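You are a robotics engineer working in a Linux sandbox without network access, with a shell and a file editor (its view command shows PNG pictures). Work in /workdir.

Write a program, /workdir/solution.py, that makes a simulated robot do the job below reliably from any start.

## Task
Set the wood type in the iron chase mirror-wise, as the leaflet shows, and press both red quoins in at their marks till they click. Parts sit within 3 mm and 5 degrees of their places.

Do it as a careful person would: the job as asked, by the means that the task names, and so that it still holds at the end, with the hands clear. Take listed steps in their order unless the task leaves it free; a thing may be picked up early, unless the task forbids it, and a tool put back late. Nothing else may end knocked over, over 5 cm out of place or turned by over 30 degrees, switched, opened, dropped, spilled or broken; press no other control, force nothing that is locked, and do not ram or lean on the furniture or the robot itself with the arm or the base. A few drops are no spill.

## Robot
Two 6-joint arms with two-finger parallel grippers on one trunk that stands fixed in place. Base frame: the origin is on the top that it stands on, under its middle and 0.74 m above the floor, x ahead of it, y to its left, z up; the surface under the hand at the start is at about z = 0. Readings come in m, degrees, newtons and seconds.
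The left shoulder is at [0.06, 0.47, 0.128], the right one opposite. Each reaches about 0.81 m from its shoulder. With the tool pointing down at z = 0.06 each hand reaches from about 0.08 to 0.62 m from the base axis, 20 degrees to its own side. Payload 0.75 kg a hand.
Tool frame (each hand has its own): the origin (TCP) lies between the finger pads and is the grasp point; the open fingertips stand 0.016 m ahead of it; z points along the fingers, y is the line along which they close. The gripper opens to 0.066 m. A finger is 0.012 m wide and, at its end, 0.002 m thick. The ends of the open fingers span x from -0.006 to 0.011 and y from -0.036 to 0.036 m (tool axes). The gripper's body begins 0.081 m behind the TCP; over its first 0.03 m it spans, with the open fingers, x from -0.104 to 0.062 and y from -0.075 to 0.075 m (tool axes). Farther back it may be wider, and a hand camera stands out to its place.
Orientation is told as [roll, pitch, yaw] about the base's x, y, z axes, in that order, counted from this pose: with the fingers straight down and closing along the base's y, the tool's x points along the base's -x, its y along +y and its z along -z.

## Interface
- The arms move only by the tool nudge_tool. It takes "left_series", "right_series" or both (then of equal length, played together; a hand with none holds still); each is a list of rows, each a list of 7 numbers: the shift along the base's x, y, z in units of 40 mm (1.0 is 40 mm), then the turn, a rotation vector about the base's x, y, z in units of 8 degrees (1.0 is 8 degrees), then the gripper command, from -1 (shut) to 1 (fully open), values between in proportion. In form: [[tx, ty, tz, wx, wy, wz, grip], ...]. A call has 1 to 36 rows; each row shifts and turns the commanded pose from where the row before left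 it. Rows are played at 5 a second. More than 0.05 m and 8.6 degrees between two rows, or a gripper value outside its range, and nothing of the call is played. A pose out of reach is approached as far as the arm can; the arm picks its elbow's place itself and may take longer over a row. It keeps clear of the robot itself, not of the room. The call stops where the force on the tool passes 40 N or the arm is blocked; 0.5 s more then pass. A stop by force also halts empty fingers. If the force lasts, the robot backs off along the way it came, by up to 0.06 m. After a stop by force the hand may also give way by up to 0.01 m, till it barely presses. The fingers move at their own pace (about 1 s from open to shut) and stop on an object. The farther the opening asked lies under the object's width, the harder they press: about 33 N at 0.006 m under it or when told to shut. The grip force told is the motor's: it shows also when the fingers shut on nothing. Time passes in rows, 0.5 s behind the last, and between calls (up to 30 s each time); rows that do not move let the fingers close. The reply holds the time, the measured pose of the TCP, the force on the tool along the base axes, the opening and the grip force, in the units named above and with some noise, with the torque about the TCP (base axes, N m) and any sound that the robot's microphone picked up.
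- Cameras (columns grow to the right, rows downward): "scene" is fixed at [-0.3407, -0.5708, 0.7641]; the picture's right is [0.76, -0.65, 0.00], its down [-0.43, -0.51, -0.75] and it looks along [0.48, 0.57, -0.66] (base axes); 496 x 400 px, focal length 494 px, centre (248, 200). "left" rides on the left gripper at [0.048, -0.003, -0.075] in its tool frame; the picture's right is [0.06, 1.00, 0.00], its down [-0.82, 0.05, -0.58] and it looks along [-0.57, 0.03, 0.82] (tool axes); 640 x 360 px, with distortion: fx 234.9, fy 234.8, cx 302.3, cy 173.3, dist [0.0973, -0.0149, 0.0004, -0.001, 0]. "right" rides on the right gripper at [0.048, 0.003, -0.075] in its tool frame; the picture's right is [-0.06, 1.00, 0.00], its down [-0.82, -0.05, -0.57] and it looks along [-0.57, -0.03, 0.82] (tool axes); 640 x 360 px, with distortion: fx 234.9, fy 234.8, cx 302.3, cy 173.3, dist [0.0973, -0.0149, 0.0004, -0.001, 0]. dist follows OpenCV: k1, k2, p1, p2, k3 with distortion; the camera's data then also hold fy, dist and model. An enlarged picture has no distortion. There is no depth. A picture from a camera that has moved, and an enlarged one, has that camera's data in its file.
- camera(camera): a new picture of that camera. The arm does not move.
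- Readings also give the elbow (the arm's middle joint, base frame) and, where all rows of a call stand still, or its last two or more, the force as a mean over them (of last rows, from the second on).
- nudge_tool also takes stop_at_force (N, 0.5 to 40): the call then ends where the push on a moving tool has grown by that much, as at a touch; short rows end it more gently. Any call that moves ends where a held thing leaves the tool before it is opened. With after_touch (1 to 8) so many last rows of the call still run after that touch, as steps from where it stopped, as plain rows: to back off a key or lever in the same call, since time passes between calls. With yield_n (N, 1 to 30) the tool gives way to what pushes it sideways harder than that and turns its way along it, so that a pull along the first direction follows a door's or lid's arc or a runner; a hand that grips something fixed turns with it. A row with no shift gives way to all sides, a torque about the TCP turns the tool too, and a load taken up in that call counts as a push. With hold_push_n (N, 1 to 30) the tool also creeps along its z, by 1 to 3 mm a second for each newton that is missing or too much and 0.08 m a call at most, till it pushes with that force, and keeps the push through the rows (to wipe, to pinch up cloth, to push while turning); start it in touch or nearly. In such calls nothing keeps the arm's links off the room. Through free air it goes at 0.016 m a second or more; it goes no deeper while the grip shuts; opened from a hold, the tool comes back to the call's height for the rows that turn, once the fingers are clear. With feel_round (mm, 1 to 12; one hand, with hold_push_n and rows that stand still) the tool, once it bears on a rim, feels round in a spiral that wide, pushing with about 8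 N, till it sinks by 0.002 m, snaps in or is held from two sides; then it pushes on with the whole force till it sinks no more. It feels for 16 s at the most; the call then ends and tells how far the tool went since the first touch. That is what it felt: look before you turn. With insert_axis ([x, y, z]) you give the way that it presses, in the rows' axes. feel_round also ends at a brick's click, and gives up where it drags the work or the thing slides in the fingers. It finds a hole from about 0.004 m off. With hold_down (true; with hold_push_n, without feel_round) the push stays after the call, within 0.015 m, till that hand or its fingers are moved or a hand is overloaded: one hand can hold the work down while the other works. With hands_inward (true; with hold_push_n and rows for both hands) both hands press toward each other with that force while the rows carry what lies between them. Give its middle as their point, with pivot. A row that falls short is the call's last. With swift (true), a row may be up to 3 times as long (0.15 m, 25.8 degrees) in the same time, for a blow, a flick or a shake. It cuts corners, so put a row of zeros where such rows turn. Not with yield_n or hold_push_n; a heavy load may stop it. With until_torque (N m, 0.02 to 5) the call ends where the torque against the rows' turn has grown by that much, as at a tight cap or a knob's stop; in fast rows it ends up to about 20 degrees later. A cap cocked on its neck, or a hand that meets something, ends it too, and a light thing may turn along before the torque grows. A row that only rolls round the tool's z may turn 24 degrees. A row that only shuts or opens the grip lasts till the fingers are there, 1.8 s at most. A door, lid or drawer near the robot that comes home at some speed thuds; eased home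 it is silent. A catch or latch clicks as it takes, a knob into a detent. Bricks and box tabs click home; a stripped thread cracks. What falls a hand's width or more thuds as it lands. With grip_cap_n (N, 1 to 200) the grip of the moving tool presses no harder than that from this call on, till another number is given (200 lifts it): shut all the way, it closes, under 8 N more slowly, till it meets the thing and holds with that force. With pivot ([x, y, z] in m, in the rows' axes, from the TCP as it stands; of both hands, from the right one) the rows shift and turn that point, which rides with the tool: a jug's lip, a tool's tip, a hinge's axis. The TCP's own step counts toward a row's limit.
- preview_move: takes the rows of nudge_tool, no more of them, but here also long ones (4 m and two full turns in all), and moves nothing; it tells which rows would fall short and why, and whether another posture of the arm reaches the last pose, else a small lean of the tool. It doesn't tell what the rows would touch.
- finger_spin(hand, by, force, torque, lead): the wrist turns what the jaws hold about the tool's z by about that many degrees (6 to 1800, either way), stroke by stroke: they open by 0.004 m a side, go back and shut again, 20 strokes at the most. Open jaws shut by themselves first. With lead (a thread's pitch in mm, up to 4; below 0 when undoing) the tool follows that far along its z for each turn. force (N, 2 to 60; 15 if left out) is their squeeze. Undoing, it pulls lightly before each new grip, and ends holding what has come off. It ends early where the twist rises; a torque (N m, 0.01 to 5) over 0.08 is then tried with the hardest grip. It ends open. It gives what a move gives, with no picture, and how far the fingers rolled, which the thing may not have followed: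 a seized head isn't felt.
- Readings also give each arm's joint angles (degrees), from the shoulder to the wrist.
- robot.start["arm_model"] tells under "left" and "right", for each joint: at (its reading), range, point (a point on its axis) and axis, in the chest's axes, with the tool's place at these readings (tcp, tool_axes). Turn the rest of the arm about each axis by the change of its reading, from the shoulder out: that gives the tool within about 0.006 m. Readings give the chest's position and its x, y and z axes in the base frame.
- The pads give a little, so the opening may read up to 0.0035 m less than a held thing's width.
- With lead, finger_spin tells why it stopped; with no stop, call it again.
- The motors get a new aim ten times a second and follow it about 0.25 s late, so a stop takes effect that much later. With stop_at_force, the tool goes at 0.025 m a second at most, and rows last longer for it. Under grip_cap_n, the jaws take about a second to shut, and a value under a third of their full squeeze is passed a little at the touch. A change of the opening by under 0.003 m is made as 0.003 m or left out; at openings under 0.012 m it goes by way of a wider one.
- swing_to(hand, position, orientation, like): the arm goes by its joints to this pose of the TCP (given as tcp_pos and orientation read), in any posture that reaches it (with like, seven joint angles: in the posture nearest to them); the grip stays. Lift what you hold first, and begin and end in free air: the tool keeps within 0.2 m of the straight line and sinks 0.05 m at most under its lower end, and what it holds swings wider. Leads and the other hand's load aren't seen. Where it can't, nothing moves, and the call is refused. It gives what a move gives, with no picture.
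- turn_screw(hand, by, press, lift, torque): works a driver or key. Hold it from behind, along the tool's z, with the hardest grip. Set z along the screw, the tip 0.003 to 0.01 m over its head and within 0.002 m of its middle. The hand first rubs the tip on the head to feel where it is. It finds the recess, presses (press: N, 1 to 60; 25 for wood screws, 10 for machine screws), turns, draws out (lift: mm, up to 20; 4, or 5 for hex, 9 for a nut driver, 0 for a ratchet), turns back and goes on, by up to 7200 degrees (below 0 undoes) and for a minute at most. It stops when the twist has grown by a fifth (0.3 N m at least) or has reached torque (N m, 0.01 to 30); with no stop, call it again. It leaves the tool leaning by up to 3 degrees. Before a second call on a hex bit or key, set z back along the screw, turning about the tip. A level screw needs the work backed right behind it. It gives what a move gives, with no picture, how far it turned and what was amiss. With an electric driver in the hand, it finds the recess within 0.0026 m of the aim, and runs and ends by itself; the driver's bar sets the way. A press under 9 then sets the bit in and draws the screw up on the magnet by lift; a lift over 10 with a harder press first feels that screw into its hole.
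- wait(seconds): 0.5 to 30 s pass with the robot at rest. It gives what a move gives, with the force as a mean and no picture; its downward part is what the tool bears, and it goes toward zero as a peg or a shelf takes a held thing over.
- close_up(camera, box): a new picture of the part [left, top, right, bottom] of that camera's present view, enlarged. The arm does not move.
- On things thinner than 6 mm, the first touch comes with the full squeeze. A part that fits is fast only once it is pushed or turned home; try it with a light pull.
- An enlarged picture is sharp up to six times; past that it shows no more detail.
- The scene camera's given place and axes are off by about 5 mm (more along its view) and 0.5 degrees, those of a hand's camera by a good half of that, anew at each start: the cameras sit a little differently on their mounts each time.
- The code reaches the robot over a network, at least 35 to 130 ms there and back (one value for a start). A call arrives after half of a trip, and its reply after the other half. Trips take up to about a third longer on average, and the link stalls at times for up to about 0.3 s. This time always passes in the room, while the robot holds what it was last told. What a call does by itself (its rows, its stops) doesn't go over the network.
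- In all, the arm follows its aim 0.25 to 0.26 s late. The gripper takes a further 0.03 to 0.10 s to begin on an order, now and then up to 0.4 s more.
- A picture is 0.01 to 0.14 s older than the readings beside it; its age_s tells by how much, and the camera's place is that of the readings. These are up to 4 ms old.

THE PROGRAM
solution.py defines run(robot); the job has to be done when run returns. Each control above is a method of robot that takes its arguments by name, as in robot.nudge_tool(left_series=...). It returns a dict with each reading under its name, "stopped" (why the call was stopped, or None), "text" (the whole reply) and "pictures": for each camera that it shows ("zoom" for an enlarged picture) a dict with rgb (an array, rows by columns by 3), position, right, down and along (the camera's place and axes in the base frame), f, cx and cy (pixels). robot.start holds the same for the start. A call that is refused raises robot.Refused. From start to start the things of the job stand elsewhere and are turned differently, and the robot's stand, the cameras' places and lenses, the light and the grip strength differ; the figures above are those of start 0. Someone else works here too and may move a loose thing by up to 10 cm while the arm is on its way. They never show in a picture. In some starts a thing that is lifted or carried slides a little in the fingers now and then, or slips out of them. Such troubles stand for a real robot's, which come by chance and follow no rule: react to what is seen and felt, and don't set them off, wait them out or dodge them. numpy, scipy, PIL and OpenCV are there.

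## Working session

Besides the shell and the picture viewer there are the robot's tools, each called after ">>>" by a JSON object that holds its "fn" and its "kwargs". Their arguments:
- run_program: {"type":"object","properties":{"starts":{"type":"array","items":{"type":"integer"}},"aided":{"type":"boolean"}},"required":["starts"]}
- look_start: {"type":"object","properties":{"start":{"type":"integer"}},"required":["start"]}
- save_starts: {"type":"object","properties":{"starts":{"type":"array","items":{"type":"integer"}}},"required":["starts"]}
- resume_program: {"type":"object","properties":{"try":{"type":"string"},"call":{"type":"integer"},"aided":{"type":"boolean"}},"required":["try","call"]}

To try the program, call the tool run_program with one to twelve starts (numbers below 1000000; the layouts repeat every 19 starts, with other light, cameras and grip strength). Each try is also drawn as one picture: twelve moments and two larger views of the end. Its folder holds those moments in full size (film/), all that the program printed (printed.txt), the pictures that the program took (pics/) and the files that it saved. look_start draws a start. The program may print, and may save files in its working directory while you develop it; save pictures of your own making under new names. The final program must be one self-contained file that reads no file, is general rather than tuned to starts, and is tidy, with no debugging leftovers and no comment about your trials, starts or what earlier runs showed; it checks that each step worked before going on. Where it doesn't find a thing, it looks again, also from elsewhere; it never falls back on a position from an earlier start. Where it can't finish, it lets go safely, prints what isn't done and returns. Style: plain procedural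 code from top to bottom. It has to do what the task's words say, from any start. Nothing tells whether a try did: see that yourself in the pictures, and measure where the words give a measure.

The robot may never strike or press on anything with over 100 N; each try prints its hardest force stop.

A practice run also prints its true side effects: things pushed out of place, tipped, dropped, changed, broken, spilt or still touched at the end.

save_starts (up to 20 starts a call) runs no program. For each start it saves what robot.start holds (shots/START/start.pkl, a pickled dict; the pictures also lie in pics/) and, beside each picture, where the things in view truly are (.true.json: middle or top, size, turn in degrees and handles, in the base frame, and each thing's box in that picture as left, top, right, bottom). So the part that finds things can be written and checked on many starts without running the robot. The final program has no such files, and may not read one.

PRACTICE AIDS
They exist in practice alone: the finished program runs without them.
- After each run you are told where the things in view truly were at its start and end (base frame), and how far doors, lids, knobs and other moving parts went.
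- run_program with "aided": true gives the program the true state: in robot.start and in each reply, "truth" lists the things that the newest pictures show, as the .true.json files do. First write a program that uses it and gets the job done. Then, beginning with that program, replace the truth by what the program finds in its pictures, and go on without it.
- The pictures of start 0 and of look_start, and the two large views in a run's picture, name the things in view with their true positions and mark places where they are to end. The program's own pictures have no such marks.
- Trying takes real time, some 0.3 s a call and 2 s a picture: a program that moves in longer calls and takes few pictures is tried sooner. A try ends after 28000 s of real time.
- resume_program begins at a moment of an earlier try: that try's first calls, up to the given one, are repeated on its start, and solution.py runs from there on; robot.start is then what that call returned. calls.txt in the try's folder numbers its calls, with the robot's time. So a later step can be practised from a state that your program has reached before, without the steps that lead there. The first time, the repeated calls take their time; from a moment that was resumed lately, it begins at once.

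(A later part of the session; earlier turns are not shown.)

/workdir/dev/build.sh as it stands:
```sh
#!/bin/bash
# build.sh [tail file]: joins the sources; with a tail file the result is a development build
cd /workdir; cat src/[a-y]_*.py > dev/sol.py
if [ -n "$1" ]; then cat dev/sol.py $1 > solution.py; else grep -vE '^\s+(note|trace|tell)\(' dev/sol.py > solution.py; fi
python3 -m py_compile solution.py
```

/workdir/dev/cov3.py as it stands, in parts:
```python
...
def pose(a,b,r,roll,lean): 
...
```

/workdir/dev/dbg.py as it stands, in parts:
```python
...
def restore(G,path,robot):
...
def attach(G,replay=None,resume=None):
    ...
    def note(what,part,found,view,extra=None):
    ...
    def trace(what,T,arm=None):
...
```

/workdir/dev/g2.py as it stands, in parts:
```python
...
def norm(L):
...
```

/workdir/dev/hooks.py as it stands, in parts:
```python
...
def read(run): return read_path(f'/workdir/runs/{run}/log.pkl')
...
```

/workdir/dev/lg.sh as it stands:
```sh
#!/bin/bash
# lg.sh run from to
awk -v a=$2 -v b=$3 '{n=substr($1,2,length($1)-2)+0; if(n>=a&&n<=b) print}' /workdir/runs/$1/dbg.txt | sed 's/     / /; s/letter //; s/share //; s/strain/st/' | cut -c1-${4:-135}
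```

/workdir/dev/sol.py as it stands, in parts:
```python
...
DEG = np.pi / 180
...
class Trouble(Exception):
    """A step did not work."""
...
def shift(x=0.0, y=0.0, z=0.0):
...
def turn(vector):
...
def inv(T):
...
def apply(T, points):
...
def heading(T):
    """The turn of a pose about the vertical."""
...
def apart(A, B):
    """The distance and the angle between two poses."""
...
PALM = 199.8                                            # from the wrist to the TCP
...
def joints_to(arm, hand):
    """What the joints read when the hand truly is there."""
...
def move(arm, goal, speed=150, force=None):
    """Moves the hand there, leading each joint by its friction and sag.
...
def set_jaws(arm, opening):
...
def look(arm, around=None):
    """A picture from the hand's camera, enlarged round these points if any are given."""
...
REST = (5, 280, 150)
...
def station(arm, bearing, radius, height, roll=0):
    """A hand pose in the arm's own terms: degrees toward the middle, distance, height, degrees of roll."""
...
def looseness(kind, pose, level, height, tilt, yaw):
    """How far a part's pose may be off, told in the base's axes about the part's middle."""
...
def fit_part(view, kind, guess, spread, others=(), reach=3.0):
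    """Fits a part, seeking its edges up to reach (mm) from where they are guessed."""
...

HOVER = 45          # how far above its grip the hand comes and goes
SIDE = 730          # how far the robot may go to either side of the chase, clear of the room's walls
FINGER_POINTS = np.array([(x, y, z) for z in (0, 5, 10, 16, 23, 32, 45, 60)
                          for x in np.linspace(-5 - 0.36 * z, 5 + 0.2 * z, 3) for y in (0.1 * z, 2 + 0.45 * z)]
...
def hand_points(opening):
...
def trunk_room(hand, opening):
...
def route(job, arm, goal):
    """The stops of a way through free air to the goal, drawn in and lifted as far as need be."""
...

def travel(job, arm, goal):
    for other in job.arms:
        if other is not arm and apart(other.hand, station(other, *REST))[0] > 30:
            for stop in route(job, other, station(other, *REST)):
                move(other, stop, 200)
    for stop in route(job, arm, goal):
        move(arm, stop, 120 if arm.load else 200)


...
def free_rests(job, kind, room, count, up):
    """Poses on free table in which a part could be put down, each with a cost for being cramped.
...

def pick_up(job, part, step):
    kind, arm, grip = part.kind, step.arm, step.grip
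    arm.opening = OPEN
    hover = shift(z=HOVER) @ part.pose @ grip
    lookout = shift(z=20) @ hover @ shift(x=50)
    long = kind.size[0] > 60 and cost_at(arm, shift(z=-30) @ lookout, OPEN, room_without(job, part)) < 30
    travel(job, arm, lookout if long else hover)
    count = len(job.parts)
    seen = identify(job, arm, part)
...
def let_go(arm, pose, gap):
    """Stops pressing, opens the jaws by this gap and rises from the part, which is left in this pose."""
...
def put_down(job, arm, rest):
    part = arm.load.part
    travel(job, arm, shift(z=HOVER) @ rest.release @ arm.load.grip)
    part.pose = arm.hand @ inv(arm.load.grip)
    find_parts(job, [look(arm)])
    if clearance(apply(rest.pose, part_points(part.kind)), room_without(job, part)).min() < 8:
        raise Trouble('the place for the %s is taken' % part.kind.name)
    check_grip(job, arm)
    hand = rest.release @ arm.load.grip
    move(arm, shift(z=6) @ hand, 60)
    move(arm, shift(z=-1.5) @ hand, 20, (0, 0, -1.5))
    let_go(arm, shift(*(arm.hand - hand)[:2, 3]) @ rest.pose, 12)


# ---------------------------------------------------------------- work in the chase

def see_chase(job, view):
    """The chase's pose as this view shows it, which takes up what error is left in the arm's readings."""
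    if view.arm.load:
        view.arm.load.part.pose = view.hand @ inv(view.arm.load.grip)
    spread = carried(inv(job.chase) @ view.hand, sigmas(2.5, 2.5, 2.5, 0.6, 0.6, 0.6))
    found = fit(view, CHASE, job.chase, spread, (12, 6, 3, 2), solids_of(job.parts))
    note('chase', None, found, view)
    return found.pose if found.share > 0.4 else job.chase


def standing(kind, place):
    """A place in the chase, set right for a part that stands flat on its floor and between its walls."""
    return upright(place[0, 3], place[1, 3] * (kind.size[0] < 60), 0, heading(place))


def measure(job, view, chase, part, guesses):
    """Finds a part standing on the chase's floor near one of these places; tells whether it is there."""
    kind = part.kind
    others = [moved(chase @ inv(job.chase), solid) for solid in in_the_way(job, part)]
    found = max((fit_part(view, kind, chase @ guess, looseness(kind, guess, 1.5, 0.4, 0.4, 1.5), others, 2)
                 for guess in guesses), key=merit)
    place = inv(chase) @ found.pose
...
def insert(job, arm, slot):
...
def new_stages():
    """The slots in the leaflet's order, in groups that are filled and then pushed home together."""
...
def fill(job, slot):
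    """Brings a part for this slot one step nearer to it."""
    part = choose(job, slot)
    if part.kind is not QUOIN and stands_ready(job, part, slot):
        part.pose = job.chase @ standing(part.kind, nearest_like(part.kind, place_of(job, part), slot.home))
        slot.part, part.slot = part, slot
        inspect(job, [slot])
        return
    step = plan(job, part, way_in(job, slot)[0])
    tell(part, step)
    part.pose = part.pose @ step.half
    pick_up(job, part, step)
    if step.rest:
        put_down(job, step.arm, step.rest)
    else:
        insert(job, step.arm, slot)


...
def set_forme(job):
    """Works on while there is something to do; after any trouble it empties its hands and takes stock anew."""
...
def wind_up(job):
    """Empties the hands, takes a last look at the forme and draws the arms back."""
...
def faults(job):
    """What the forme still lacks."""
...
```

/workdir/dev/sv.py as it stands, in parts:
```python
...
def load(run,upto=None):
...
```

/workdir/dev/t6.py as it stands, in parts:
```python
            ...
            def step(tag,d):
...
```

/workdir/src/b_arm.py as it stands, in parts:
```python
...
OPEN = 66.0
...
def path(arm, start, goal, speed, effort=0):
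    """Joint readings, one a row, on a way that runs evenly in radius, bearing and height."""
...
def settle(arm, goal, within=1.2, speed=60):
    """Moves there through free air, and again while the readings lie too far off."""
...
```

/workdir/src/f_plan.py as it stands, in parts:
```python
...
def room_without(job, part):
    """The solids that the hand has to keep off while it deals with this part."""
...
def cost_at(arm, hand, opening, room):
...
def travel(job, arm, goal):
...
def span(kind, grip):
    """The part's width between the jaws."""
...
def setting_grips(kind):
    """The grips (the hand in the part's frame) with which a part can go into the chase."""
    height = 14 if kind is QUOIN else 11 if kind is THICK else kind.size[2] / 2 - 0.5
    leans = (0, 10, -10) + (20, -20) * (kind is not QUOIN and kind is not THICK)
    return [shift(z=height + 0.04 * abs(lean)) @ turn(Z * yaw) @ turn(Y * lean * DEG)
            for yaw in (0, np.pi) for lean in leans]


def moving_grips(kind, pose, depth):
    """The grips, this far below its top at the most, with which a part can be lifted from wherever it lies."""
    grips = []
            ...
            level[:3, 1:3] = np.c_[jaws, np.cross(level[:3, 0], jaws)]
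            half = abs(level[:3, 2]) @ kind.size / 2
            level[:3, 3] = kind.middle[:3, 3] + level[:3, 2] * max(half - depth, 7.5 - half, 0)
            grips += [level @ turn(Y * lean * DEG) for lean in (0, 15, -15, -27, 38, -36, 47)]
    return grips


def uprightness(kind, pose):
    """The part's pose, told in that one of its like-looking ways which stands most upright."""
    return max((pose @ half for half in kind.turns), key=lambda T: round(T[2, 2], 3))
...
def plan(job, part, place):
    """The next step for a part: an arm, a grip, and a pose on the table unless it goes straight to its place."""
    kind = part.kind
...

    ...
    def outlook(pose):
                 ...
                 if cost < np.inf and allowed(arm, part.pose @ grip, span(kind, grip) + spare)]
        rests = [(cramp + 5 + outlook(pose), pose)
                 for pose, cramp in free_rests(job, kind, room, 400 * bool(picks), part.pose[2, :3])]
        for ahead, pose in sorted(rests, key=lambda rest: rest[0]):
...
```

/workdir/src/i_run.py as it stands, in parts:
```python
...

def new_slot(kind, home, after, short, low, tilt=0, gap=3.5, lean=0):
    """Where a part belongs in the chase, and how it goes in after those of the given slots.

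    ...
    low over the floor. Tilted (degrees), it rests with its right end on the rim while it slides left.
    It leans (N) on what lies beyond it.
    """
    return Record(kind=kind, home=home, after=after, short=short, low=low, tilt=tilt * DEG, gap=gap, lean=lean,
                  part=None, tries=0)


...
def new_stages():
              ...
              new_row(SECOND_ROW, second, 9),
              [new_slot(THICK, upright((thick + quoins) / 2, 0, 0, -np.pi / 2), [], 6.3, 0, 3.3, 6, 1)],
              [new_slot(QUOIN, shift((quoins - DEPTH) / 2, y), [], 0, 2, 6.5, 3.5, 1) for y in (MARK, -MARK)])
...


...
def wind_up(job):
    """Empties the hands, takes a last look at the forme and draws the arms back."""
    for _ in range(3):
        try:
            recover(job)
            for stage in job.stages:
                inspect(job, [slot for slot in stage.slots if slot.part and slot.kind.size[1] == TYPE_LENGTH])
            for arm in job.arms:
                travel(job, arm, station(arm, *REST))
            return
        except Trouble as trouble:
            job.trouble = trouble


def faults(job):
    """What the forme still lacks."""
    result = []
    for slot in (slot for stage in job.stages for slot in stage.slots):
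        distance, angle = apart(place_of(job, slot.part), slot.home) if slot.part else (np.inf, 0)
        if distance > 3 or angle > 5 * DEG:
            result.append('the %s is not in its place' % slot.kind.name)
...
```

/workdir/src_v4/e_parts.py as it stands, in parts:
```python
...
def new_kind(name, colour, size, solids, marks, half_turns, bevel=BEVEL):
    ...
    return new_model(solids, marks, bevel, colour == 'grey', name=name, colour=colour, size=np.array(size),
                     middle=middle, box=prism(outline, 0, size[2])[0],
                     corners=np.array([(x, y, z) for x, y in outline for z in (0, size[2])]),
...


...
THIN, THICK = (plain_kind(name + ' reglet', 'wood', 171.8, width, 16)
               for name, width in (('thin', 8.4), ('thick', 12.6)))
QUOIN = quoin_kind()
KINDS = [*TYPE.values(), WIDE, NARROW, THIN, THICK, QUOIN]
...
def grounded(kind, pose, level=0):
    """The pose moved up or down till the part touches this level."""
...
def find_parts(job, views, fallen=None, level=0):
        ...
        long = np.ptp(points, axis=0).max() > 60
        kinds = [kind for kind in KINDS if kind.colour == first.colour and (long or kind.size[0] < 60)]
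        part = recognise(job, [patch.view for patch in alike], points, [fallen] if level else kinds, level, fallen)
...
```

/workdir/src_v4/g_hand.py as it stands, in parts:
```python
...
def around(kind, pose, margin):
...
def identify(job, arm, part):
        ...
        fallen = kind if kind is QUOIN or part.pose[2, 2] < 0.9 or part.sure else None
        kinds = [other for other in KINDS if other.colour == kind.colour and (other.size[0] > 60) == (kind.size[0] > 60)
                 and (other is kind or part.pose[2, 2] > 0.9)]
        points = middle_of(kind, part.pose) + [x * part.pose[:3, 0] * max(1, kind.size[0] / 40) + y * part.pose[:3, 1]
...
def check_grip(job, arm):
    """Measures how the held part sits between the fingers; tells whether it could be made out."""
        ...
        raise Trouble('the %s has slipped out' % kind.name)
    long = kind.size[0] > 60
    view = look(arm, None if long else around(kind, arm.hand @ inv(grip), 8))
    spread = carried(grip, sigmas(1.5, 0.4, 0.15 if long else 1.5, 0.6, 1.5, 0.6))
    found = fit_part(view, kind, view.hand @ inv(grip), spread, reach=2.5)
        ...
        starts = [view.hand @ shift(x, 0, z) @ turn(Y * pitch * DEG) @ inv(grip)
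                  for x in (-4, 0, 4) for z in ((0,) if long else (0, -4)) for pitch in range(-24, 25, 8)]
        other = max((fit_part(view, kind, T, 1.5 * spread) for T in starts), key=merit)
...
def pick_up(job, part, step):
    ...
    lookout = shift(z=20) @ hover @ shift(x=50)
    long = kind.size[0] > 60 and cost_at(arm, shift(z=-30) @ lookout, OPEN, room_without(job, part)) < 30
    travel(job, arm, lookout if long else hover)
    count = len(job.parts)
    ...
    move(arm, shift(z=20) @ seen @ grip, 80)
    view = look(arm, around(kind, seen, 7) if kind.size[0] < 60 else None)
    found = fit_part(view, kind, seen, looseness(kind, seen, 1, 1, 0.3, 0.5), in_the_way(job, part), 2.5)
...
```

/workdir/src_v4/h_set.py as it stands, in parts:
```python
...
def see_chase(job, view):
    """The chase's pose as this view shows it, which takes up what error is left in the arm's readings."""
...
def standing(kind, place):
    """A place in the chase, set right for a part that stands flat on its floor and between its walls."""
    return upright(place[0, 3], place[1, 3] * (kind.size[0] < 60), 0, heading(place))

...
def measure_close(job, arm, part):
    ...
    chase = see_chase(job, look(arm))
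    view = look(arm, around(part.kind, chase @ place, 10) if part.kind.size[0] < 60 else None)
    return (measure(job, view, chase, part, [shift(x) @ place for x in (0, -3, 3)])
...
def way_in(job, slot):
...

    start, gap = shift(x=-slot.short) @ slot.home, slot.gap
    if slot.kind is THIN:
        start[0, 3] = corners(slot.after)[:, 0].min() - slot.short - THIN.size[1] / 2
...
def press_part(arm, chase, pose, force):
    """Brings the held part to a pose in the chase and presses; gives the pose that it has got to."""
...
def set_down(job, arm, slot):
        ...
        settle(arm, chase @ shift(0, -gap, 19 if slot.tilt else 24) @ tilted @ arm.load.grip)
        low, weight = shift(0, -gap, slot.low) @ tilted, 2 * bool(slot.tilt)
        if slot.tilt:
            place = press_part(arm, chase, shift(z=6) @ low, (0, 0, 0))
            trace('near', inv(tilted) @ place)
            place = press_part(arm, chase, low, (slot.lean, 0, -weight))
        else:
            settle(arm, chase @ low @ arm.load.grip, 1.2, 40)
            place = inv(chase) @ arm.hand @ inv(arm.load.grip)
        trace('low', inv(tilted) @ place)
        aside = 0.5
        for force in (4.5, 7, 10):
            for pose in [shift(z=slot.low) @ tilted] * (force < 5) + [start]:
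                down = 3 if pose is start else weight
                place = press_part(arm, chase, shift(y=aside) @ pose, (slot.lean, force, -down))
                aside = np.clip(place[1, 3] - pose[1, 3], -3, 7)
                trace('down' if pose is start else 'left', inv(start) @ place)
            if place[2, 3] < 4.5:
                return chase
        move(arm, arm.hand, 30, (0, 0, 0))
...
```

```bash
cd /workdir; for r in runs/02[135]_*; do echo -n "$(basename $r): "; awk '/ press [0-9]/{ if($3==7) printf " | x%s y%s z%s", $4,$5,$6; if($0~/snap/) {match($0,/\[[-0-9., ]+\] /); printf " snap@%s z%s", $3,$6}}' $r/dbg.txt; echo; done 2>/dev/null | cut -c1-150; python3 - <<'E'
import sys; sys.path.insert(0,'/workdir/dev')
import hooks
L=hooks.read('025_start106')
print(L[1009][2]['text'][:900])
E
```

```text
021_start0:  | x-53.5 y44.7 z1.0 snap@7 z1.0 | x-52.9 y-46.6 z0.4 snap@7 z0.4
021_start1: 
021_start3:  | x-53.4 y44.8 z-0.1 snap@7 z-0.1 | x-54.8 y-45.7 z0.3 snap@7 z0.3
021_start4: 
021_start5: 
021_start6:  | x-51.7 y45.1 z1.5 snap@11 z0.5 | x-52.0 y-45.1 z0.2 snap@7 z0.2
021_start7: 
021_start8:  | x-52.4 y45.4 z0.6 snap@7 z0.6 | x-53.0 y-46.3 z0.5 snap@7 z0.5
023_start1:  | x-53.2 y44.9 z1.3 snap@11 z0.4 | x-54.2 y-45.9 z0.9 snap@11 z-0.3
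023_start10:  | x-54.1 y43.9 z1.1 snap@11 z0.3 | x-55.1 y-45.1 z0.7 snap@7 z0.7
023_start11:  | x-52.9 y43.7 z1.0 snap@11 z0.0 | x-52.7 y-46.1 z-0.1 snap@7 z-0.1
023_start12:  | x-53.3 y43.3 z-0.1 snap@7 z-0.1 | x-52.8 y-46.6 z1.1 snap@11 z0.1
023_start13:  | x-53.7 y45.1 z1.4 snap@11 z0.3 | x-53.3 y-44.5 z1.0 snap@11 z0.1
023_start14:  | x-53.5 y45.8 z1.5 snap@11 z0.3 | x-53.0 y-44.8 z1.1 snap@11 z0.4
023_start4:  | x-53.3 y44.9 z1.4 snap@11 z0.4 | x-53.8 y-46.1 z1.6 snap@11 z0.5
023_start5:  | x-53.6 y44.2 z1.6 snap@11 z0.6 | x-53.0 y-45.2 z2.0 snap@11 z0.9
023_start7:  | x-54.1 y45.5 z0.9 snap@15 z-0.8 | x-54.6 y-44.7 z-0.3 snap@7 z-0.3
023_start9: 
025_start106:  | x-55.1 y45.2 z-0.1 snap@7 z-0.1 | x-55.4 y-44.6 z2.8 | x-54.5 y-44.7 z0.7 snap@11 z-0.5
025_start16:  | x-52.6 y45.6 z2.0 snap@11 z0.7 | x-52.1 y-43.9 z2.2 snap@19 z1.2
025_start17:  | x-53.2 y45.1 z2.0 snap@11 z0.8 | x-53.0 y-43.4 z1.9 snap@11 z0.7
025_start18:  | x-54.3 y45.7 z2.2 snap@11 z0.8 | x-52.6 y-45.2 z1.1 snap@11 z-0.0
025_start21:  | x-54.7 y45.5 z0.9 snap@11 z0.0 | x-51.5 y-45.6 z3.3 snap@11 z2.1
025_start34: 
025_start38: 
025_start41:  | x-53.0 y44.7 z1.3 snap@11 z0.2 | x-54.1 y-46.0 z0.2 snap@7 z0.2
025_start44:  | x-54.6 y45.7 z0.4 snap@7 z0.4 | x-54.2 y-44.5 z0.2 snap@7 z0.2
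025_start46:  | x-53.6 y45.3 z1.8 snap@11 z1.0 | x-54.7 y-44.4 z0.2 snap@7 z0.2
time_s: 1736.9
left_tcp_pos: [0.3453, 0.4438, 0.1689]
left_orientation: [-0.9, -1.1, -1.8]
left_wrist_force: [-0.8, -1.3, -0.5]
left_wrist_torque: [0.0, -0.03, 0.0]
left_width: 0.066
left_grip_force: 0.1
left_joint angles: [4.7, -13.2, 0.0, 115.7, 0.9, 76.3, 2.6]
left_elbow: [0.0498, 0.471, 0.434]
right_tcp_pos: [0.2274, -0.1407, 0.0364]
right_orientation: [-4.5, -1.3, -178.2]
right_wrist_force: [-0.4, -0.1, 3.6]
right_wrist_torque: [-0.2, -0.28, -0.08]
right_width: 0.043
right_grip_force: 30.3
right_joint angles: [61.2, 10.9, 0.0, 115.0, 4.3, 51.0, -123.2]
right_elbow: [0.1149, -0.3689, 0.4111]
right joints allow a turn about the tool's z of: [290.0, -50.0]
chest position: [0.0002, -0.0001, 0.128]
chest axes: [[1.0, 0.0, 0.0001], [0.0, 1.0, 0.0], [-0.0001, 0.0, 1.0]]
stops so far: 1, the hardest at 40 N
stopped in row 6 (right hand): the force on the tool passed its limit at 40 N (the r
```

```bash
cd /workdir; grep -lE "left the tool|slipped" runs/*/printed.txt; grep -hE "Trouble" runs/02[1-5]_*/printed.txt | sed 's/^\[[0-9]*\] //; s/letter .\|thin reglet\|thick reglet\|quoin\|wide spacer\|narrow spacer/X/; s/row [0-9]*//; s/left\|right/S/g' | cut -c1-110 | sort | uniq -c | sort -rn; python3 - <<'E'
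import sys; sys.path.insert(0,'/workdir/dev')
import hooks
L=hooks.read('025_start38')
for n in (533,576,636,786):
    t=L[n][2]['text'].split('\n');print(n,len(L[n][1][list(L[n][1])[0]]),[l for l in t if 'stopped' in l or 'heard' in l or 'right_width' in l or 'right_tcp' in l or 'right_grip' in l])
E
```

```text
runs/016_start1/printed.txt
runs/017_start1/printed.txt
runs/025_start38/printed.txt
     12 Trouble: no hand can get at the X
      9 Trouble: the X is not where it was
      4 _pickle.PicklingError: Can't pickle <class '<run_path>.Trouble'>: import of module '<run_path>' failed
      4 Trouble: the X lies otherwise than thought
      3 Trouble: the X does not go down into its place
      3 Trouble: the S arm was stopped: stopped in  (S hand): the held thing S the tool; the commanded pose is now the
      3 Trouble: the S arm was stopped: stopped in  (S hand): the force on the tool passed its limit at 40 N (the read
      3 Trouble: the S arm was stopped: stopped in  (S hand): the arm was blocked (upper arm on something outside); th
      3 Trouble: the S arm was stopped: out of reach
      2 Trouble: a place is out of the reach of the S arm
      1 Trouble: something is in the way of the S hand
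      1 <run_path>.Trouble: the S arm was stopped: stopped in  (S hand): the arm was blocked (hand on the other arm); 
      1     raise Trouble('the %s arm was stopped: %s' % (arm.name, reply['stopped'] or 'out of reach'))
533 17 ['right_tcp_pos: [0.0981, -0.148, 0.0725]', 'right_width: 0.0', 'right_grip_force: 21.1', 'stopped in row 6 (right hand): the held thing left the tool; the commanded pose is now the measured one']
576 8 ['right_tcp_pos: [0.1967, -0.2235, 0.0676]', 'right_width: 0.0', 'right_grip_force: 20.1', 'stopped in row 8 (right hand): the held thing left the tool; the commanded pose is now the measured one']
636 8 ['right_tcp_pos: [0.0675, -0.2488, 0.0647]', 'right_width: 0.0', 'right_grip_force: 20.8', 'stopped in row 6 (right hand): the held thing left the tool; the commanded pose is now the measured one']
786 5 ['right_tcp_pos: [0.3415, -0.4505, 0.1661]', 'right_width: 0.0657', 'right_grip_force: 0.0']
```

```bash
cd /workdir; for r in 016_start1 017_start1; do grep -B4 -E "left the tool|slipped" runs/$r/printed.txt | cut -c1-140; [ -f runs/$r/dbg.txt ] && grep -B4 -E "left the tool|slipped" runs/$r/dbg.txt | cut -c1-140; done | head -24; dev/lg.sh 025_start38 770 800 | cut -c1-130
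```

```text
[680] Trying again: the thin reglet does not go down into its place
[735] Trying again: the thin reglet does not go down into its place
[790] Trying again: the thin reglet does not go down into its place
[848] Trying again: the thin reglet does not go down into its place
[865] Trying again: the left arm was stopped: stopped in row 7 (left hand): the held thing left the tool; the commanded pose is now the meas
[852]     grip thin reglet share 0.76 n 226 strain 3.9 | moved -2.7 -0.1 1.1 -0.1 11.7 0.3 | grip -5.6 -0.5 2.4 36.3 3.4 175.2 w 7.4
[857] thin reglet 173.4 255.4 0.0 0.0 0.0 -54.2 left cost 0.0 grip 0.0 0.0 7.5 0.0 0.0 180.0  t 1673
[860]     identify thin reglet share 0.73 n 400 strain 1.4 | 172.1 254.4 2.6 -0.0 -0.1 -53.9
[862]     second thin reglet share 0.88 n 275 strain 1.0 | 172.6 254.8 1.8 -0.1 -0.1 -53.9
[865] !! Trying again: the left arm was stopped: stopped in row 7 (left hand): the held thing left the tool; the commanded pose is now the m
[306] Trying again: the left arm was stopped: stopped in row 6 (left hand): the held thing left the tool; the commanded pose is now the meas
[297]     place thin reglet share 0.94 n 525 strain 7.8 | 14.1 0.3 0.4 0.1 -1.0 -90.0
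[297] narrow spacer 75.8 218.0 0.1 -0.2 -0.2 -137.0 left cost 0.0 grip 0.0 0.0 7.5 0.0 0.0 180.0  t 589
[301]     identify narrow spacer share 0.69 n 190 strain 3.6 | 78.5 216.8 1.4 -1.3 -0.1 -136.4
[303]     second narrow spacer share 0.77 n 190 strain 1.0 | 78.6 216.8 0.6 -1.5 -0.1 -136.4
[306] !! Trying again: the left arm was stopped: stopped in row 6 (left hand): the held thing left the tool; the commanded pose is now the m
[772] grip thick reglet 0.71 n 221 st 5.4 | moved -2.7 -0.4 -0.1 0.1 -1.1 -0.5 | grip 2.7 0.5 7.7 -90.2 1.3 -1.1 w 14.7
[781] chase  0.76 n 245 st 0.5 | 0.6 0.1 0.1 -0.3 -0.0 0.1
[781] place & 0.77 n 376 st 11.5 | 40.5 67.8 1.1 0.8 0.3 -90.0
[781] place wide spacer 0.88 n 97 st 5.0 | 40.3 37.3 0.3 0.1 -0.1 -90.5
[781] place S 0.78 n 277 st 5.4 | 40.4 11.0 0.9 0.3 -0.1 -90.0
[781] place T 0.73 n 226 st 4.4 | 40.6 -14.9 0.5 0.3 -0.6 -90.1
[781] place O 0.74 n 269 st 2.7 | 40.5 -42.6 0.4 0.4 -0.3 -90.0
[781] place P 0.66 n 266 st 5.9 | 40.4 -72.2 0.8 0.3 -0.6 -90.0
[784] chase  0.93 n 213 st 0.2 | -0.2 0.9 -0.2 0.1 -0.1 0.1
[784] place narrow spacer 0.95 n 120 st 0.6 | -11.3 78.3 0.1 0.1 -0.1 -89.3
[784] place S 0.77 n 333 st 4.4 | -11.3 56.3 0.7 0.3 -0.1 -89.7
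[784] place T 0.72 n 286 st 8.3 | -11.1 30.4 0.9 0.2 -0.5 -89.9
[784] place N 0.76 n 383 st 4.6 | -10.9 2.1 0.4 0.8 -0.1 -89.7
[784] place I 0.78 n 256 st 1.3 | -10.7 -21.4 0.4 0.1 -0.2 -90.0
[784] place R 0.76 n 362 st 4.9 | -10.8 -43.1 0.8 0.3 -0.4 -89.5
[784] place P 0.80 n 315 st 6.0 | -10.8 -71.8 0.9 0.2 -0.4 -90.0
[786] !! Not done: the thick reglet is not in its place; the quoin is not in its place; the quoin is not in its place; 0 of the 2 
[786] END & 0.3 0.6 0.0 0.0 | wide spacer 0.1 0.2 0.0 -0.5 | S 0.2 0.3 0.0 -0.1 | T 0.4 0.4 0.0 -0.1 | O 0.3 0.1 0.0 0.0 | P 0.2 0
[786] END narrow spacer -1.1 -0.2 0.0 0.7 | S -1.1 0.2 0.0 0.3 | T -0.9 0.3 0.0 0.1 | N -0.7 -0.3 0.0 0.3 | I -0.5 -0.1 0.0 0.0 | 
[786] END thick reglet -
[786] END quoin - | quoin -
```

```bash
cd /workdir; cat > dev/sub.py <<'E'
def sub(f,a,b,n=1):
    f='/workdir/src/'+f;s=open(f).read(); assert s.count(a)==n,(f,a,s.count(a)); open(f,'w').write(s.replace(a,b))
E
python3 - <<'E'
import sys;sys.path.insert(0,'dev')
from sub import sub
# --- quoin way in, rocked thick reglet
sub('h_set.py','''    start, gap = shift(x=-slot.short) @ slot.home, slot.gap
''','''    start, gap = grounded(slot.kind, shift(x=-slot.short) @ slot.home @ turn(X * slot.rock)), slot.gap
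''')
sub('h_set.py','''    for _ in range(3):
        travel(job, arm, job.chase @ shift(0, -gap, 35) @ tilted @ arm.load.grip)
        if not check_grip(job, arm):
            raise Trouble('the %s cannot be made out in the hand' % slot.kind.name)
        chase = see_chase(job, look(arm))
        settle(arm, chase @ shift(0, -gap, 19 if slot.tilt else 24) @ tilted @ arm.load.grip)
        low, weight = shift(0, -gap, slot.low) @ tilted, 2 * bool(slot.tilt)
        if slot.tilt:
            place = press_part(arm, chase, shift(z=6) @ low, (0, 0, 0))
            trace('near', inv(tilted) @ place)
            place = press_part(arm, chase, low, (slot.lean, 0, -weight))
        else:
            settle(arm, chase @ low @ arm.load.grip, 1.2, 40)
            place = inv(chase) @ arm.hand @ inv(arm.load.grip)
        trace('low', inv(tilted) @ place)
        aside = 0.5
        for force in (4.5, 7, 10):
''','''    low, weight = shift(0, -gap, slot.low) @ tilted, 2 * bool(slot.tilt)
    for back in (2.5, 4.5, 0.5) if slot.kind is QUOIN else (0, 0, 0):
        travel(job, arm, job.chase @ shift(-back, -gap, 35) @ tilted @ arm.load.grip)
        if not check_grip(job, arm):
            raise Trouble('the %s cannot be made out in the hand' % slot.kind.name)
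        chase = see_chase(job, look(arm))
        settle(arm, chase @ shift(-back, -gap, 19 if slot.tilt else 24) @ tilted @ arm.load.grip)
        if slot.tilt:
            place = press_part(arm, chase, shift(-back, 0, 9 if slot.kind is QUOIN else 6) @ low, (0, 0, 0))
            trace('near', inv(tilted) @ place)
            place = press_part(arm, chase, low, (slot.lean, 0, -weight))
        else:
            settle(arm, chase @ low @ arm.load.grip, 1.2, 40)
            place = inv(chase) @ arm.hand @ inv(arm.load.grip)
        trace('low', inv(tilted) @ place)
        aside = 0.5
        for force in (4.5, 7, 10) if (place - low)[2, 3] < 6 else ():
''')
sub('i_run.py','''def new_slot(kind, home, after, short, low, tilt=0, gap=3.5, lean=0):''','''def new_slot(kind, home, after, short, low, tilt=0, gap=3.5, lean=0, rock=0):''')
sub('i_run.py','''    It leans (N) on what lies beyond it.
    """
    return Record(kind=kind, home=home, after=after, short=short, low=low, tilt=tilt * DEG, gap=gap, lean=lean,
                  part=None, tries=0)''','''    It leans (N) on what lies beyond it, and is rocked back (degrees) to give the far finger room.
    """
    return Record(kind=kind, home=home, after=after, short=short, low=low, tilt=tilt * DEG, gap=gap, lean=lean,
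                  rock=rock * DEG, part=None, tries=0)''')
sub('i_run.py',"[], 6.3, 0, 3.3, 6, 1)]","[], 5, 0, 3.3, 6, 1, 8)]")
sub('f_plan.py',"height = 14 if kind is QUOIN else 11 if kind is THICK else kind.size[2] / 2 - 0.5","height = 14 if kind is QUOIN else kind.size[2] / 2 - 0.5")
# --- handover
sub('f_plan.py','''            half = abs(level[:3, 2]) @ kind.size / 2
            level[:3, 3] = kind.middle[:3, 3] + level[:3, 2] * max(half - depth, 7.5 - half, 0)
            grips += [level @ turn(Y * lean * DEG) for lean in (0, 15, -15, -27, 38, -36, 47)]
    return grips
''','''            half = abs(level[:3, 2]) @ kind.size / 2
            height, leans = max(2 * half - depth, half, 7.5), (0, 15, -15, -27, 38, -36, 47)
            if lies_flat(kind, pose):
                height, leans = 3, leans[:3]
            level[:3, 3] = kind.middle[:3, 3] + level[:3, 2] * (height - half)
            grips += [level @ turn(Y * lean * DEG) for lean in leans]
    return grips
''')
sub('f_plan.py','''def moving_grips(kind, pose, depth):''','''def lies_flat(kind, pose):
    """Whether the part is a reglet on its side, which one hand alone cannot stand up."""
    return kind.long and abs(pose[2, 2]) < 0.5


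def moving_grips(kind, pose, depth):''')
sub('f_plan.py','''        rests = [(cramp + 5 + outlook(pose), pose)
''','''        if picks and lies_flat(kind, part.pose):
            cost, arm, grip = picks[0]
            return Record(cost=cost, arm=arm, grip=grip, opening=span(kind, grip) + spare, half=np.eye(4), rest=None)
        rests = [(cramp + 5 + outlook(pose), pose)
''')
sub('f_plan.py','''"""The next step for a part: an arm, a grip, and a pose on the table unless it goes straight to its place."""''',
'''"""The next step for a part: an arm, a grip, and a pose on the table if it has to be put down on its way."""''')
sub('e_parts.py','''                     middle=middle, box=''','''                     long=size[0] > 60, middle=middle, box=''')
sub('e_parts.py',"(long or kind.size[0] < 60)","(long or not kind.long)")
sub('g_hand.py','''        kinds = [other for other in KINDS if other.colour == kind.colour and (other.size[0] > 60) == (kind.size[0] > 60)
''','''        kinds = [other for other in KINDS if (other.colour, other.long) == (kind.colour, kind.long)
''')
sub('g_hand.py','''    long = kind.size[0] > 60
    view = look(arm, None if long else''','''    view = look(arm, None if kind.long else''')
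sub('g_hand.py',"0.15 if long else 1.5","0.15 if kind.long else 1.5")
sub('g_hand.py',"((0,) if long else (0, -4))","((0,) if kind.long else (0, -4))")
sub('g_hand.py','''    long = kind.size[0] > 60 and cost_at(arm, shift(z=-30) @ lookout, OPEN, room_without(job, part)) < 30
    travel(job, arm, lookout if long else hover)''','''    afar = kind.long and cost_at(arm, shift(z=-30) @ lookout, OPEN, room_without(job, part)) < 30
    travel(job, arm, lookout if afar else hover)''')
sub('g_hand.py',"around(kind, seen, 7) if kind.size[0] < 60 else None","None if kind.long else around(kind, seen, 7)")
sub('h_set.py',"place[1, 3] * (kind.size[0] < 60)","0 if kind.long else place[1, 3]")
sub('h_set.py',"around(part.kind, chase @ place, 10) if part.kind.size[0] < 60 else None","None if part.kind.long else around(part.kind, chase @ place, 10)")
E
grep -n "size\[0\] [<>] 60" src/*.py; sed -n '/^def pick_up/,/^def let_go/p' src/g_hand.py | tail -22
```

```text
src/e_parts.py:42:                     long=size[0] > 60, middle=middle, box=prism(outline, 0, size[2])[0],
        raise Trouble('something has come to lie beside the %s' % kind.name)
    arm.opening = step.opening
    move(arm, shift(z=20) @ seen @ grip, 80)
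    view = look(arm, None if kind.long else around(kind, seen, 7))
    found = fit_part(view, kind, seen, looseness(kind, seen, 1, 1, 0.3, 0.5), in_the_way(job, part), 2.5)
    note('second', part, found, view)
    if found.share < 0.45:
        raise Trouble('the %s is no longer below the hand' % kind.name)
    settle(arm, found.pose @ grip, 1.3, 50)
    grip = inv(found.pose) @ arm.hand
    set_jaws(arm, 0)
    if abs(arm.width + 1 - span(kind, grip)) > 3:
        raise Trouble('the jaws have missed the %s' % kind.name)
    square = max(np.r_[np.eye(3), -np.eye(3)], key=lambda axis: axis @ grip[:3, 1])
    grip[:3, :3] = turn(np.cross(grip[:3, 1], square))[:3, :3] @ grip[:3, :3]
    grip[:3, 3] -= square * (square @ (grip - kind.middle)[:3, 3])
    arm.load = Record(part=part, grip=grip)
    move(arm, shift(z=HOVER) @ arm.hand, 60)
    check_grip(job, arm)


def let_go(arm, pose, gap):
```

```bash
cd /workdir; python3 - <<'E'
import sys;sys.path.insert(0,'dev')
from sub import sub
sub('g_hand.py','''    settle(arm, found.pose @ grip, 1.3, 50)
    grip = inv(found.pose) @ arm.hand
    set_jaws(arm, 0)
    if abs(arm.width + 1 - span(kind, grip)) > 3:
        raise Trouble('the jaws have missed the %s' % kind.name)
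    square = max(np.r_[np.eye(3), -np.eye(3)], key=lambda axis: axis @ grip[:3, 1])
    grip[:3, :3] = turn(np.cross(grip[:3, 1], square))[:3, :3] @ grip[:3, :3]
    grip[:3, 3] -= square * (square @ (grip - kind.middle)[:3, 3])
    arm.load = Record(part=part, grip=grip)
    move(arm, shift(z=HOVER) @ arm.hand, 60)
''','''    take_hold(arm, part, found.pose, grip)
    move(arm, shift(z=HOVER) @ arm.hand, 60)
''')
sub('g_hand.py','''def pick_up(job, part, step):''','''def take_hold(arm, part, pose, grip):
    """Closes in on a part that is seen in this pose, and shuts the jaws on it."""
    kind = part.kind
    settle(arm, pose @ grip, 1.3, 50)
    grip = inv(pose) @ arm.hand
    set_jaws(arm, 0)
    if abs(arm.width + 1 - span(kind, grip)) > 3:
        raise Trouble('the jaws have missed the %s' % kind.name)
    square = max(np.r_[np.eye(3), -np.eye(3)], key=lambda axis: axis @ grip[:3, 1])
    grip[:3, :3] = turn(np.cross(grip[:3, 1], square))[:3, :3] @ grip[:3, :3]
    grip[:3, 3] -= square * (square @ (grip - kind.middle)[:3, 3])
    arm.load = Record(part=part, grip=grip)


def pick_up(job, part, step):''')
sub('g_hand.py','''    let_go(arm, shift(*(arm.hand - hand)[:2, 3]) @ rest.pose, 12)
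''','''    let_go(arm, shift(*(arm.hand - hand)[:2, 3]) @ rest.pose, 12)


def hand_over(job, giver):
    """Passes a reglet that was lifted on its side to the other hand, which takes it by its upright faces."""
    taker = next(arm for arm in job.arms if arm is not giver)
    part, kind = giver.load.part, giver.load.part.kind
    way = meeting(job, giver, taker)
    giver.load.grip = way.held
    travel(job, giver, way.pose @ way.held)
    check_grip(job, giver)
    part.pose = giver.hand @ inv(giver.load.grip)
    taker.opening = PASSING
    go_round(job, taker, part.pose @ way.grip @ shift(z=80))
    move(taker, part.pose @ way.grip @ shift(z=28), 60)
    view = look(taker)
    found = fit_part(view, kind, part.pose, looseness(kind, part.pose, 2, 2, 0.7, 0.7))
    note('pass', part, found, view, inv(part.pose) @ found.pose)
    try:
        take_hold(taker, part, found.pose if found.share > 0.45 else part.pose, way.grip)
        giver.load = None
    finally:
        empty = taker if giver.load else giver
        set_jaws(empty, PASSING)
        move(empty, empty.hand @ shift(z=80), 50)
''')
sub('f_plan.py','''def travel(job, arm, goal):
    for other in job.arms:
        if other is not arm and apart(other.hand, station(other, *REST))[0] > 30:
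            for stop in route(job, other, station(other, *REST)):
                move(other, stop, 200)
    for stop in route(job, arm, goal):
        move(arm, stop, 120 if arm.load else 200)
''','''def go_round(job, arm, goal):
    for stop in route(job, arm, goal):
        move(arm, stop, 120 if arm.load else 200)


def travel(job, arm, goal):
    """Takes the hand to the goal, once the other hand is out of the way."""
    for other in job.arms:
        if other is not arm and apart(other.hand, station(other, *REST))[0] > 30:
            go_round(job, other, station(other, *REST))
    go_round(job, arm, goal)
''')
sub('f_plan.py',"HOVER = 45          # how far above its grip the hand comes and goes\n","HOVER = 45          # how far above its grip the hand comes and goes\nPASSING = 36        # how far the jaws open when a part is passed from hand to hand\n")
s=open('src/f_plan.py').read()
s=s.rstrip('\n')+'''


def meeting(job, giver, taker):
    """Where, over free table, a reglet is best held out edge up, and the two grips: a hand on either slope of it."""
    kind, room = giver.load.part.kind, room_without(job, giver.load.part)
    helds = [half @ giver.load.grip for half in kind.turns if (half @ giver.load.grip)[1, 2] > 0.5]
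    grips = [shift(60 * end, 0, 5) @ turn(Y * end * 20 * DEG) @ turn(Z * yaw) for end in (1, -1) for yaw in (0, np.pi)]
    best = Record(cost=np.inf)
    for rest, cramp in free_rests(job, kind, room, 400, Z):
        pose = shift(z=70) @ rest @ turn(X * np.pi / 4)
        for held, grip in ((held, grip) for held in helds for grip in grips):
            wrists = apply(pose @ held, PALM * Z) - apply(pose @ grip, PALM * Z)
            if giver.side * wrists[1] > 120 and held[0, 2] * grip[0, 3] < 5:
                cost = cramp + sum(cost_at(arm, pose @ hand, PASSING, room) + 50 * (trunk_room(pose @ hand, OPEN) < 50)
                                   for arm, hand in ((giver, held), (taker, grip)))
                if cost < best.cost:
                    best = Record(cost=cost, pose=pose, held=held, grip=grip)
    if best.cost == np.inf:
        raise Trouble('there is no room to pass the %s from hand to hand' % kind.name)
    return best


'''
open('src/f_plan.py','w').write(s)
sub('i_run.py','''        put_down(job, step.arm, step.rest)
    else:''','''        put_down(job, step.arm, step.rest)
    elif lies_flat(part.kind, part.pose):
        hand_over(job, step.arm)
    else:''')
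E
cat > dev/t7.py <<'E'


import sys; sys.path.insert(0,'/workdir/dev')
import hooks, dbg
def after_resume(job):
    for a in job.arms: a.elbow_room=SIDE-30+a.side*job.chase[1,3]
    for st,new in zip(job.stages,new_stages()):
        for s,n in zip(st.slots,new.slots): s.rock,s.short=n.rock,n.short
    set_forme(job); wind_up(job); print(faults(job))
dbg.attach(globals(), resume=lambda robot: '/workdir/runs/025_start38/jobs/%04d.pkl'%CALL)
CALL=548
E
ls runs/025_start38/jobs | sed -n 14,24p | tr '\n' ' '; dev/build.sh dev/t7.py; cat > /tmp/m.py <<'E'
import sys;sys.path.insert(0,'/workdir/dev')
import sol,dbg,hooks,time
from sol import *
job=dbg.restore(vars(sol),'/workdir/runs/025_start38/jobs/0548.pkl',None)
for a in job.arms: a.elbow_room=SIDE-30+a.side*job.chase[1,3]
part=[p for p in job.parts if p.kind is THICK][0]
for giver,taker in (job.arms,job.arms[::-1]):
  for g in moving_grips(THICK,part.pose,13):
    giver.load=Record(part=part,grip=g);t=time.time()
    w=meeting(job,giver,taker);giver.load=None
    A,B=(apply(w.pose@h,hand_points(o)) for h,o in ((w.held,16),(w.grip,36)))
    print(giver.name,round(w.cost,1),w.pose[:3,3].round(),round(heading(w.pose)/DEG),(joints_to(giver,w.pose@w.held)/DEG).round(),(joints_to(taker,w.pose@w.grip)/DEG).round(),np.linalg.norm(A[:,None]-B,axis=2).min().round(),round(time.time()-t,1))
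E
python3 /tmp/m.py
```

```text
0375.pkl 0399.pkl 0425.pkl 0451.pkl 0480.pkl 0520.pkl 0522.pkl 0533.pkl 0566.pkl 0577.pkl 0608.pkl Traceback (most recent call last):
  File "/tmp/m.py", line 4, in <module>
    job=dbg.restore(vars(sol),'/workdir/runs/025_start38/jobs/0548.pkl',None)
  File "/workdir/dev/dbg.py", line 17, in restore
    job,lenses=U(open(path,'rb')).load();job.views=[]
                 ~~~~^^^^^^^^^^^
FileNotFoundError: [Errno 2] No such file or directory: '/workdir/runs/025_start38/jobs/0548.pkl'
```

```bash
cd /workdir; sed -i 's/0548.pkl/0566.pkl/' /tmp/m.py; sed -i 's/^CALL=548/CALL=533/' dev/t7.py; dev/build.sh dev/t7.py; python3 /tmp/m.py; sed -n '531,535p' runs/025_start38/calls.txt
```

```text
left 9.0 [ 179. -166.   70.] -10 [-74.  38.  71. -35.  31. -43.] [ 31.  -1. 136.  64.  54. -13.] 39.0 0.5
left 9.4 [116. 154.  70.] 93 [-108.    1.  132.   56.   60.  -52.] [ 67.  45.  60.  49.  79. -30.] 48.0 0.3
left 9.4 [284. 223.  70.] 32 [-26.  -9. 144. -74.  35.   5.] [69. 43. 64. 36. 33. 21.] 52.0 0.3
left 9.0 [116. 161.  70.] 90 [-107.    6.  125.   46.   69.  137.] [ 68.  44.  62.  49.  76. -28.] 36.0 0.5
left 9.4 [133. 138.  70.] 74 [-102.   -5.  139.   68.   42.  -43.] [ 68.  32.  85.  55.  58. -28.] 48.0 0.3
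left 9.4 [ 35. 177.  70.] 89 [-126.    1.  132.   49.   67.  121.] [ 77.  42.  67.  51.  68. -24.] 52.0 0.3
right 9.0 [ 155. -157.   70.] 105 [ 99.   0. 132. -57.  59.  29.] [-67.  37.  75. -54.  59.  21.] 35.0 0.5
right 9.4 [ 204. -252.   70.] -115 [ 24.  -0. 134.  45.  74. -60.] [-84.  45.  59.  39.  35.  14.] 48.0 0.3
right 9.4 [126. 159.  70.] 179 [76. 37. 76. 44. 36. 40.] [-114.  -17.  153.   79.   33.   -9.] 52.0 0.3
right 9.0 [131. 178.  70.] -153 [75. 44. 62. 40. 47. 26.] [-118.   -3.  139.   62.   54.  -19.] 41.0 0.5
right 9.4 [ 153. -155.   70.] 95 [ 99.  -3. 138. -65.  52.  43.] [-65.  43.  64. -51.  71.  25.] 48.0 0.3
right 9.4 [ 292. -216.   70.] 144 [ 28.  -8. 144.  76.  33.  -6.] [-67.  43.  64. -42.  34. -15.] 52.0 0.3
531 963.3 s nudge_tool
532 963.4 s camera
533 965.8 s nudge_tool
534 967.7 s nudge_tool
535 967.9 s camera
```

>>> {"fn": "resume_program", "kwargs": {"try": "025_start38", "call": 533}}

```text
start 38: the program ran to its end; ended at 1366 s after 196 calls; force stops 0; side effects: none; picture: runs/026_start38/film.png
truly, at the start (base frame, m): letter p block middle [0.109, -0.023, 0.012], turned 157.0 degrees; letter o block middle [0.318, 0.181, 0.012], turned 28.0 degrees; letter t block middle [0.366, -0.162, 0.012], turned 69.0 degrees; letter s block middle [0.446, 0.377, 0.012], turned -167.0 degrees; wide spacer middle [0.424, 0.047, 0.008], turned -162.0 degrees; ampersand block middle [0.289, -0.214, 0.012], turned 163.0 degrees; thin reglet middle [0.266, 0.317, 0.008], turned 141.0 degrees; letter p block middle [0.014, 0.31, 0.012], turned 65.0 degrees; letter r block middle [0.504, -0.312, 0.012], turned 177.0 degrees; letter i block middle [0.159, 0.295, 0.012], turned -111.0 degrees; letter n block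 middle [0.158, -0.152, 0.012], turned -13.0 degrees; letter t block middle [0.097, 0.174, 0.012], turned 144.0 degrees; letter s block middle [0.326, -0.283, 0.012], turned 133.0 degrees; narrow spacer middle [0.147, 0.074, 0.008], turned 179.0 degrees; thick reglet middle [0.056, -0.241, 0.008], turned -98.0 degrees; wedge quoin middle [0.386, 0.152, 0.008], turned -175.0 degrees
truly, at the end (base frame, m): letter p block middle [0.325, -0.072, 0.024], turned -90.0 degrees; letter o block middle [0.325, -0.043, 0.024], turned 90.0 degrees; letter t block middle [0.325, -0.015, 0.024], turned -90.0 degrees; letter s block middle [0.274, 0.056, 0.024], turned -90.0 degrees; wide spacer middle [0.325, 0.037, 0.02], turned -90.0 degrees; ampersand block middle [0.325, 0.068, 0.024], turned -90.0 degrees; thin reglet middle [0.3, 0.0, 0.02], turned 90.0 degrees; letter p block middle [0.274, -0.072, 0.024], turned -90.0 degrees; letter r block middle [0.274, -0.044, 0.024], turned -90.0 degrees; letter i block middle [0.274, -0.022, 0.024], turned -90.0 degrees; letter n block middle [0.274, 0.001, 0.024], turned -90.0 degrees; letter t block middle [0.274, 0.03, 0.024], turned -90.0 degrees; letter s block middle [0.325, 0.011, 0.024], turned -90.0 degrees; narrow spacer middle [0.274, 0.078, 0.02], turned 90.0 degrees; thick reglet middle [0.247, 0.0, 0.02], turned 90.0 degrees; wedge quoin middle [0.232, -0.045, 0.023], turned 90.0 degrees
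[729] []
```

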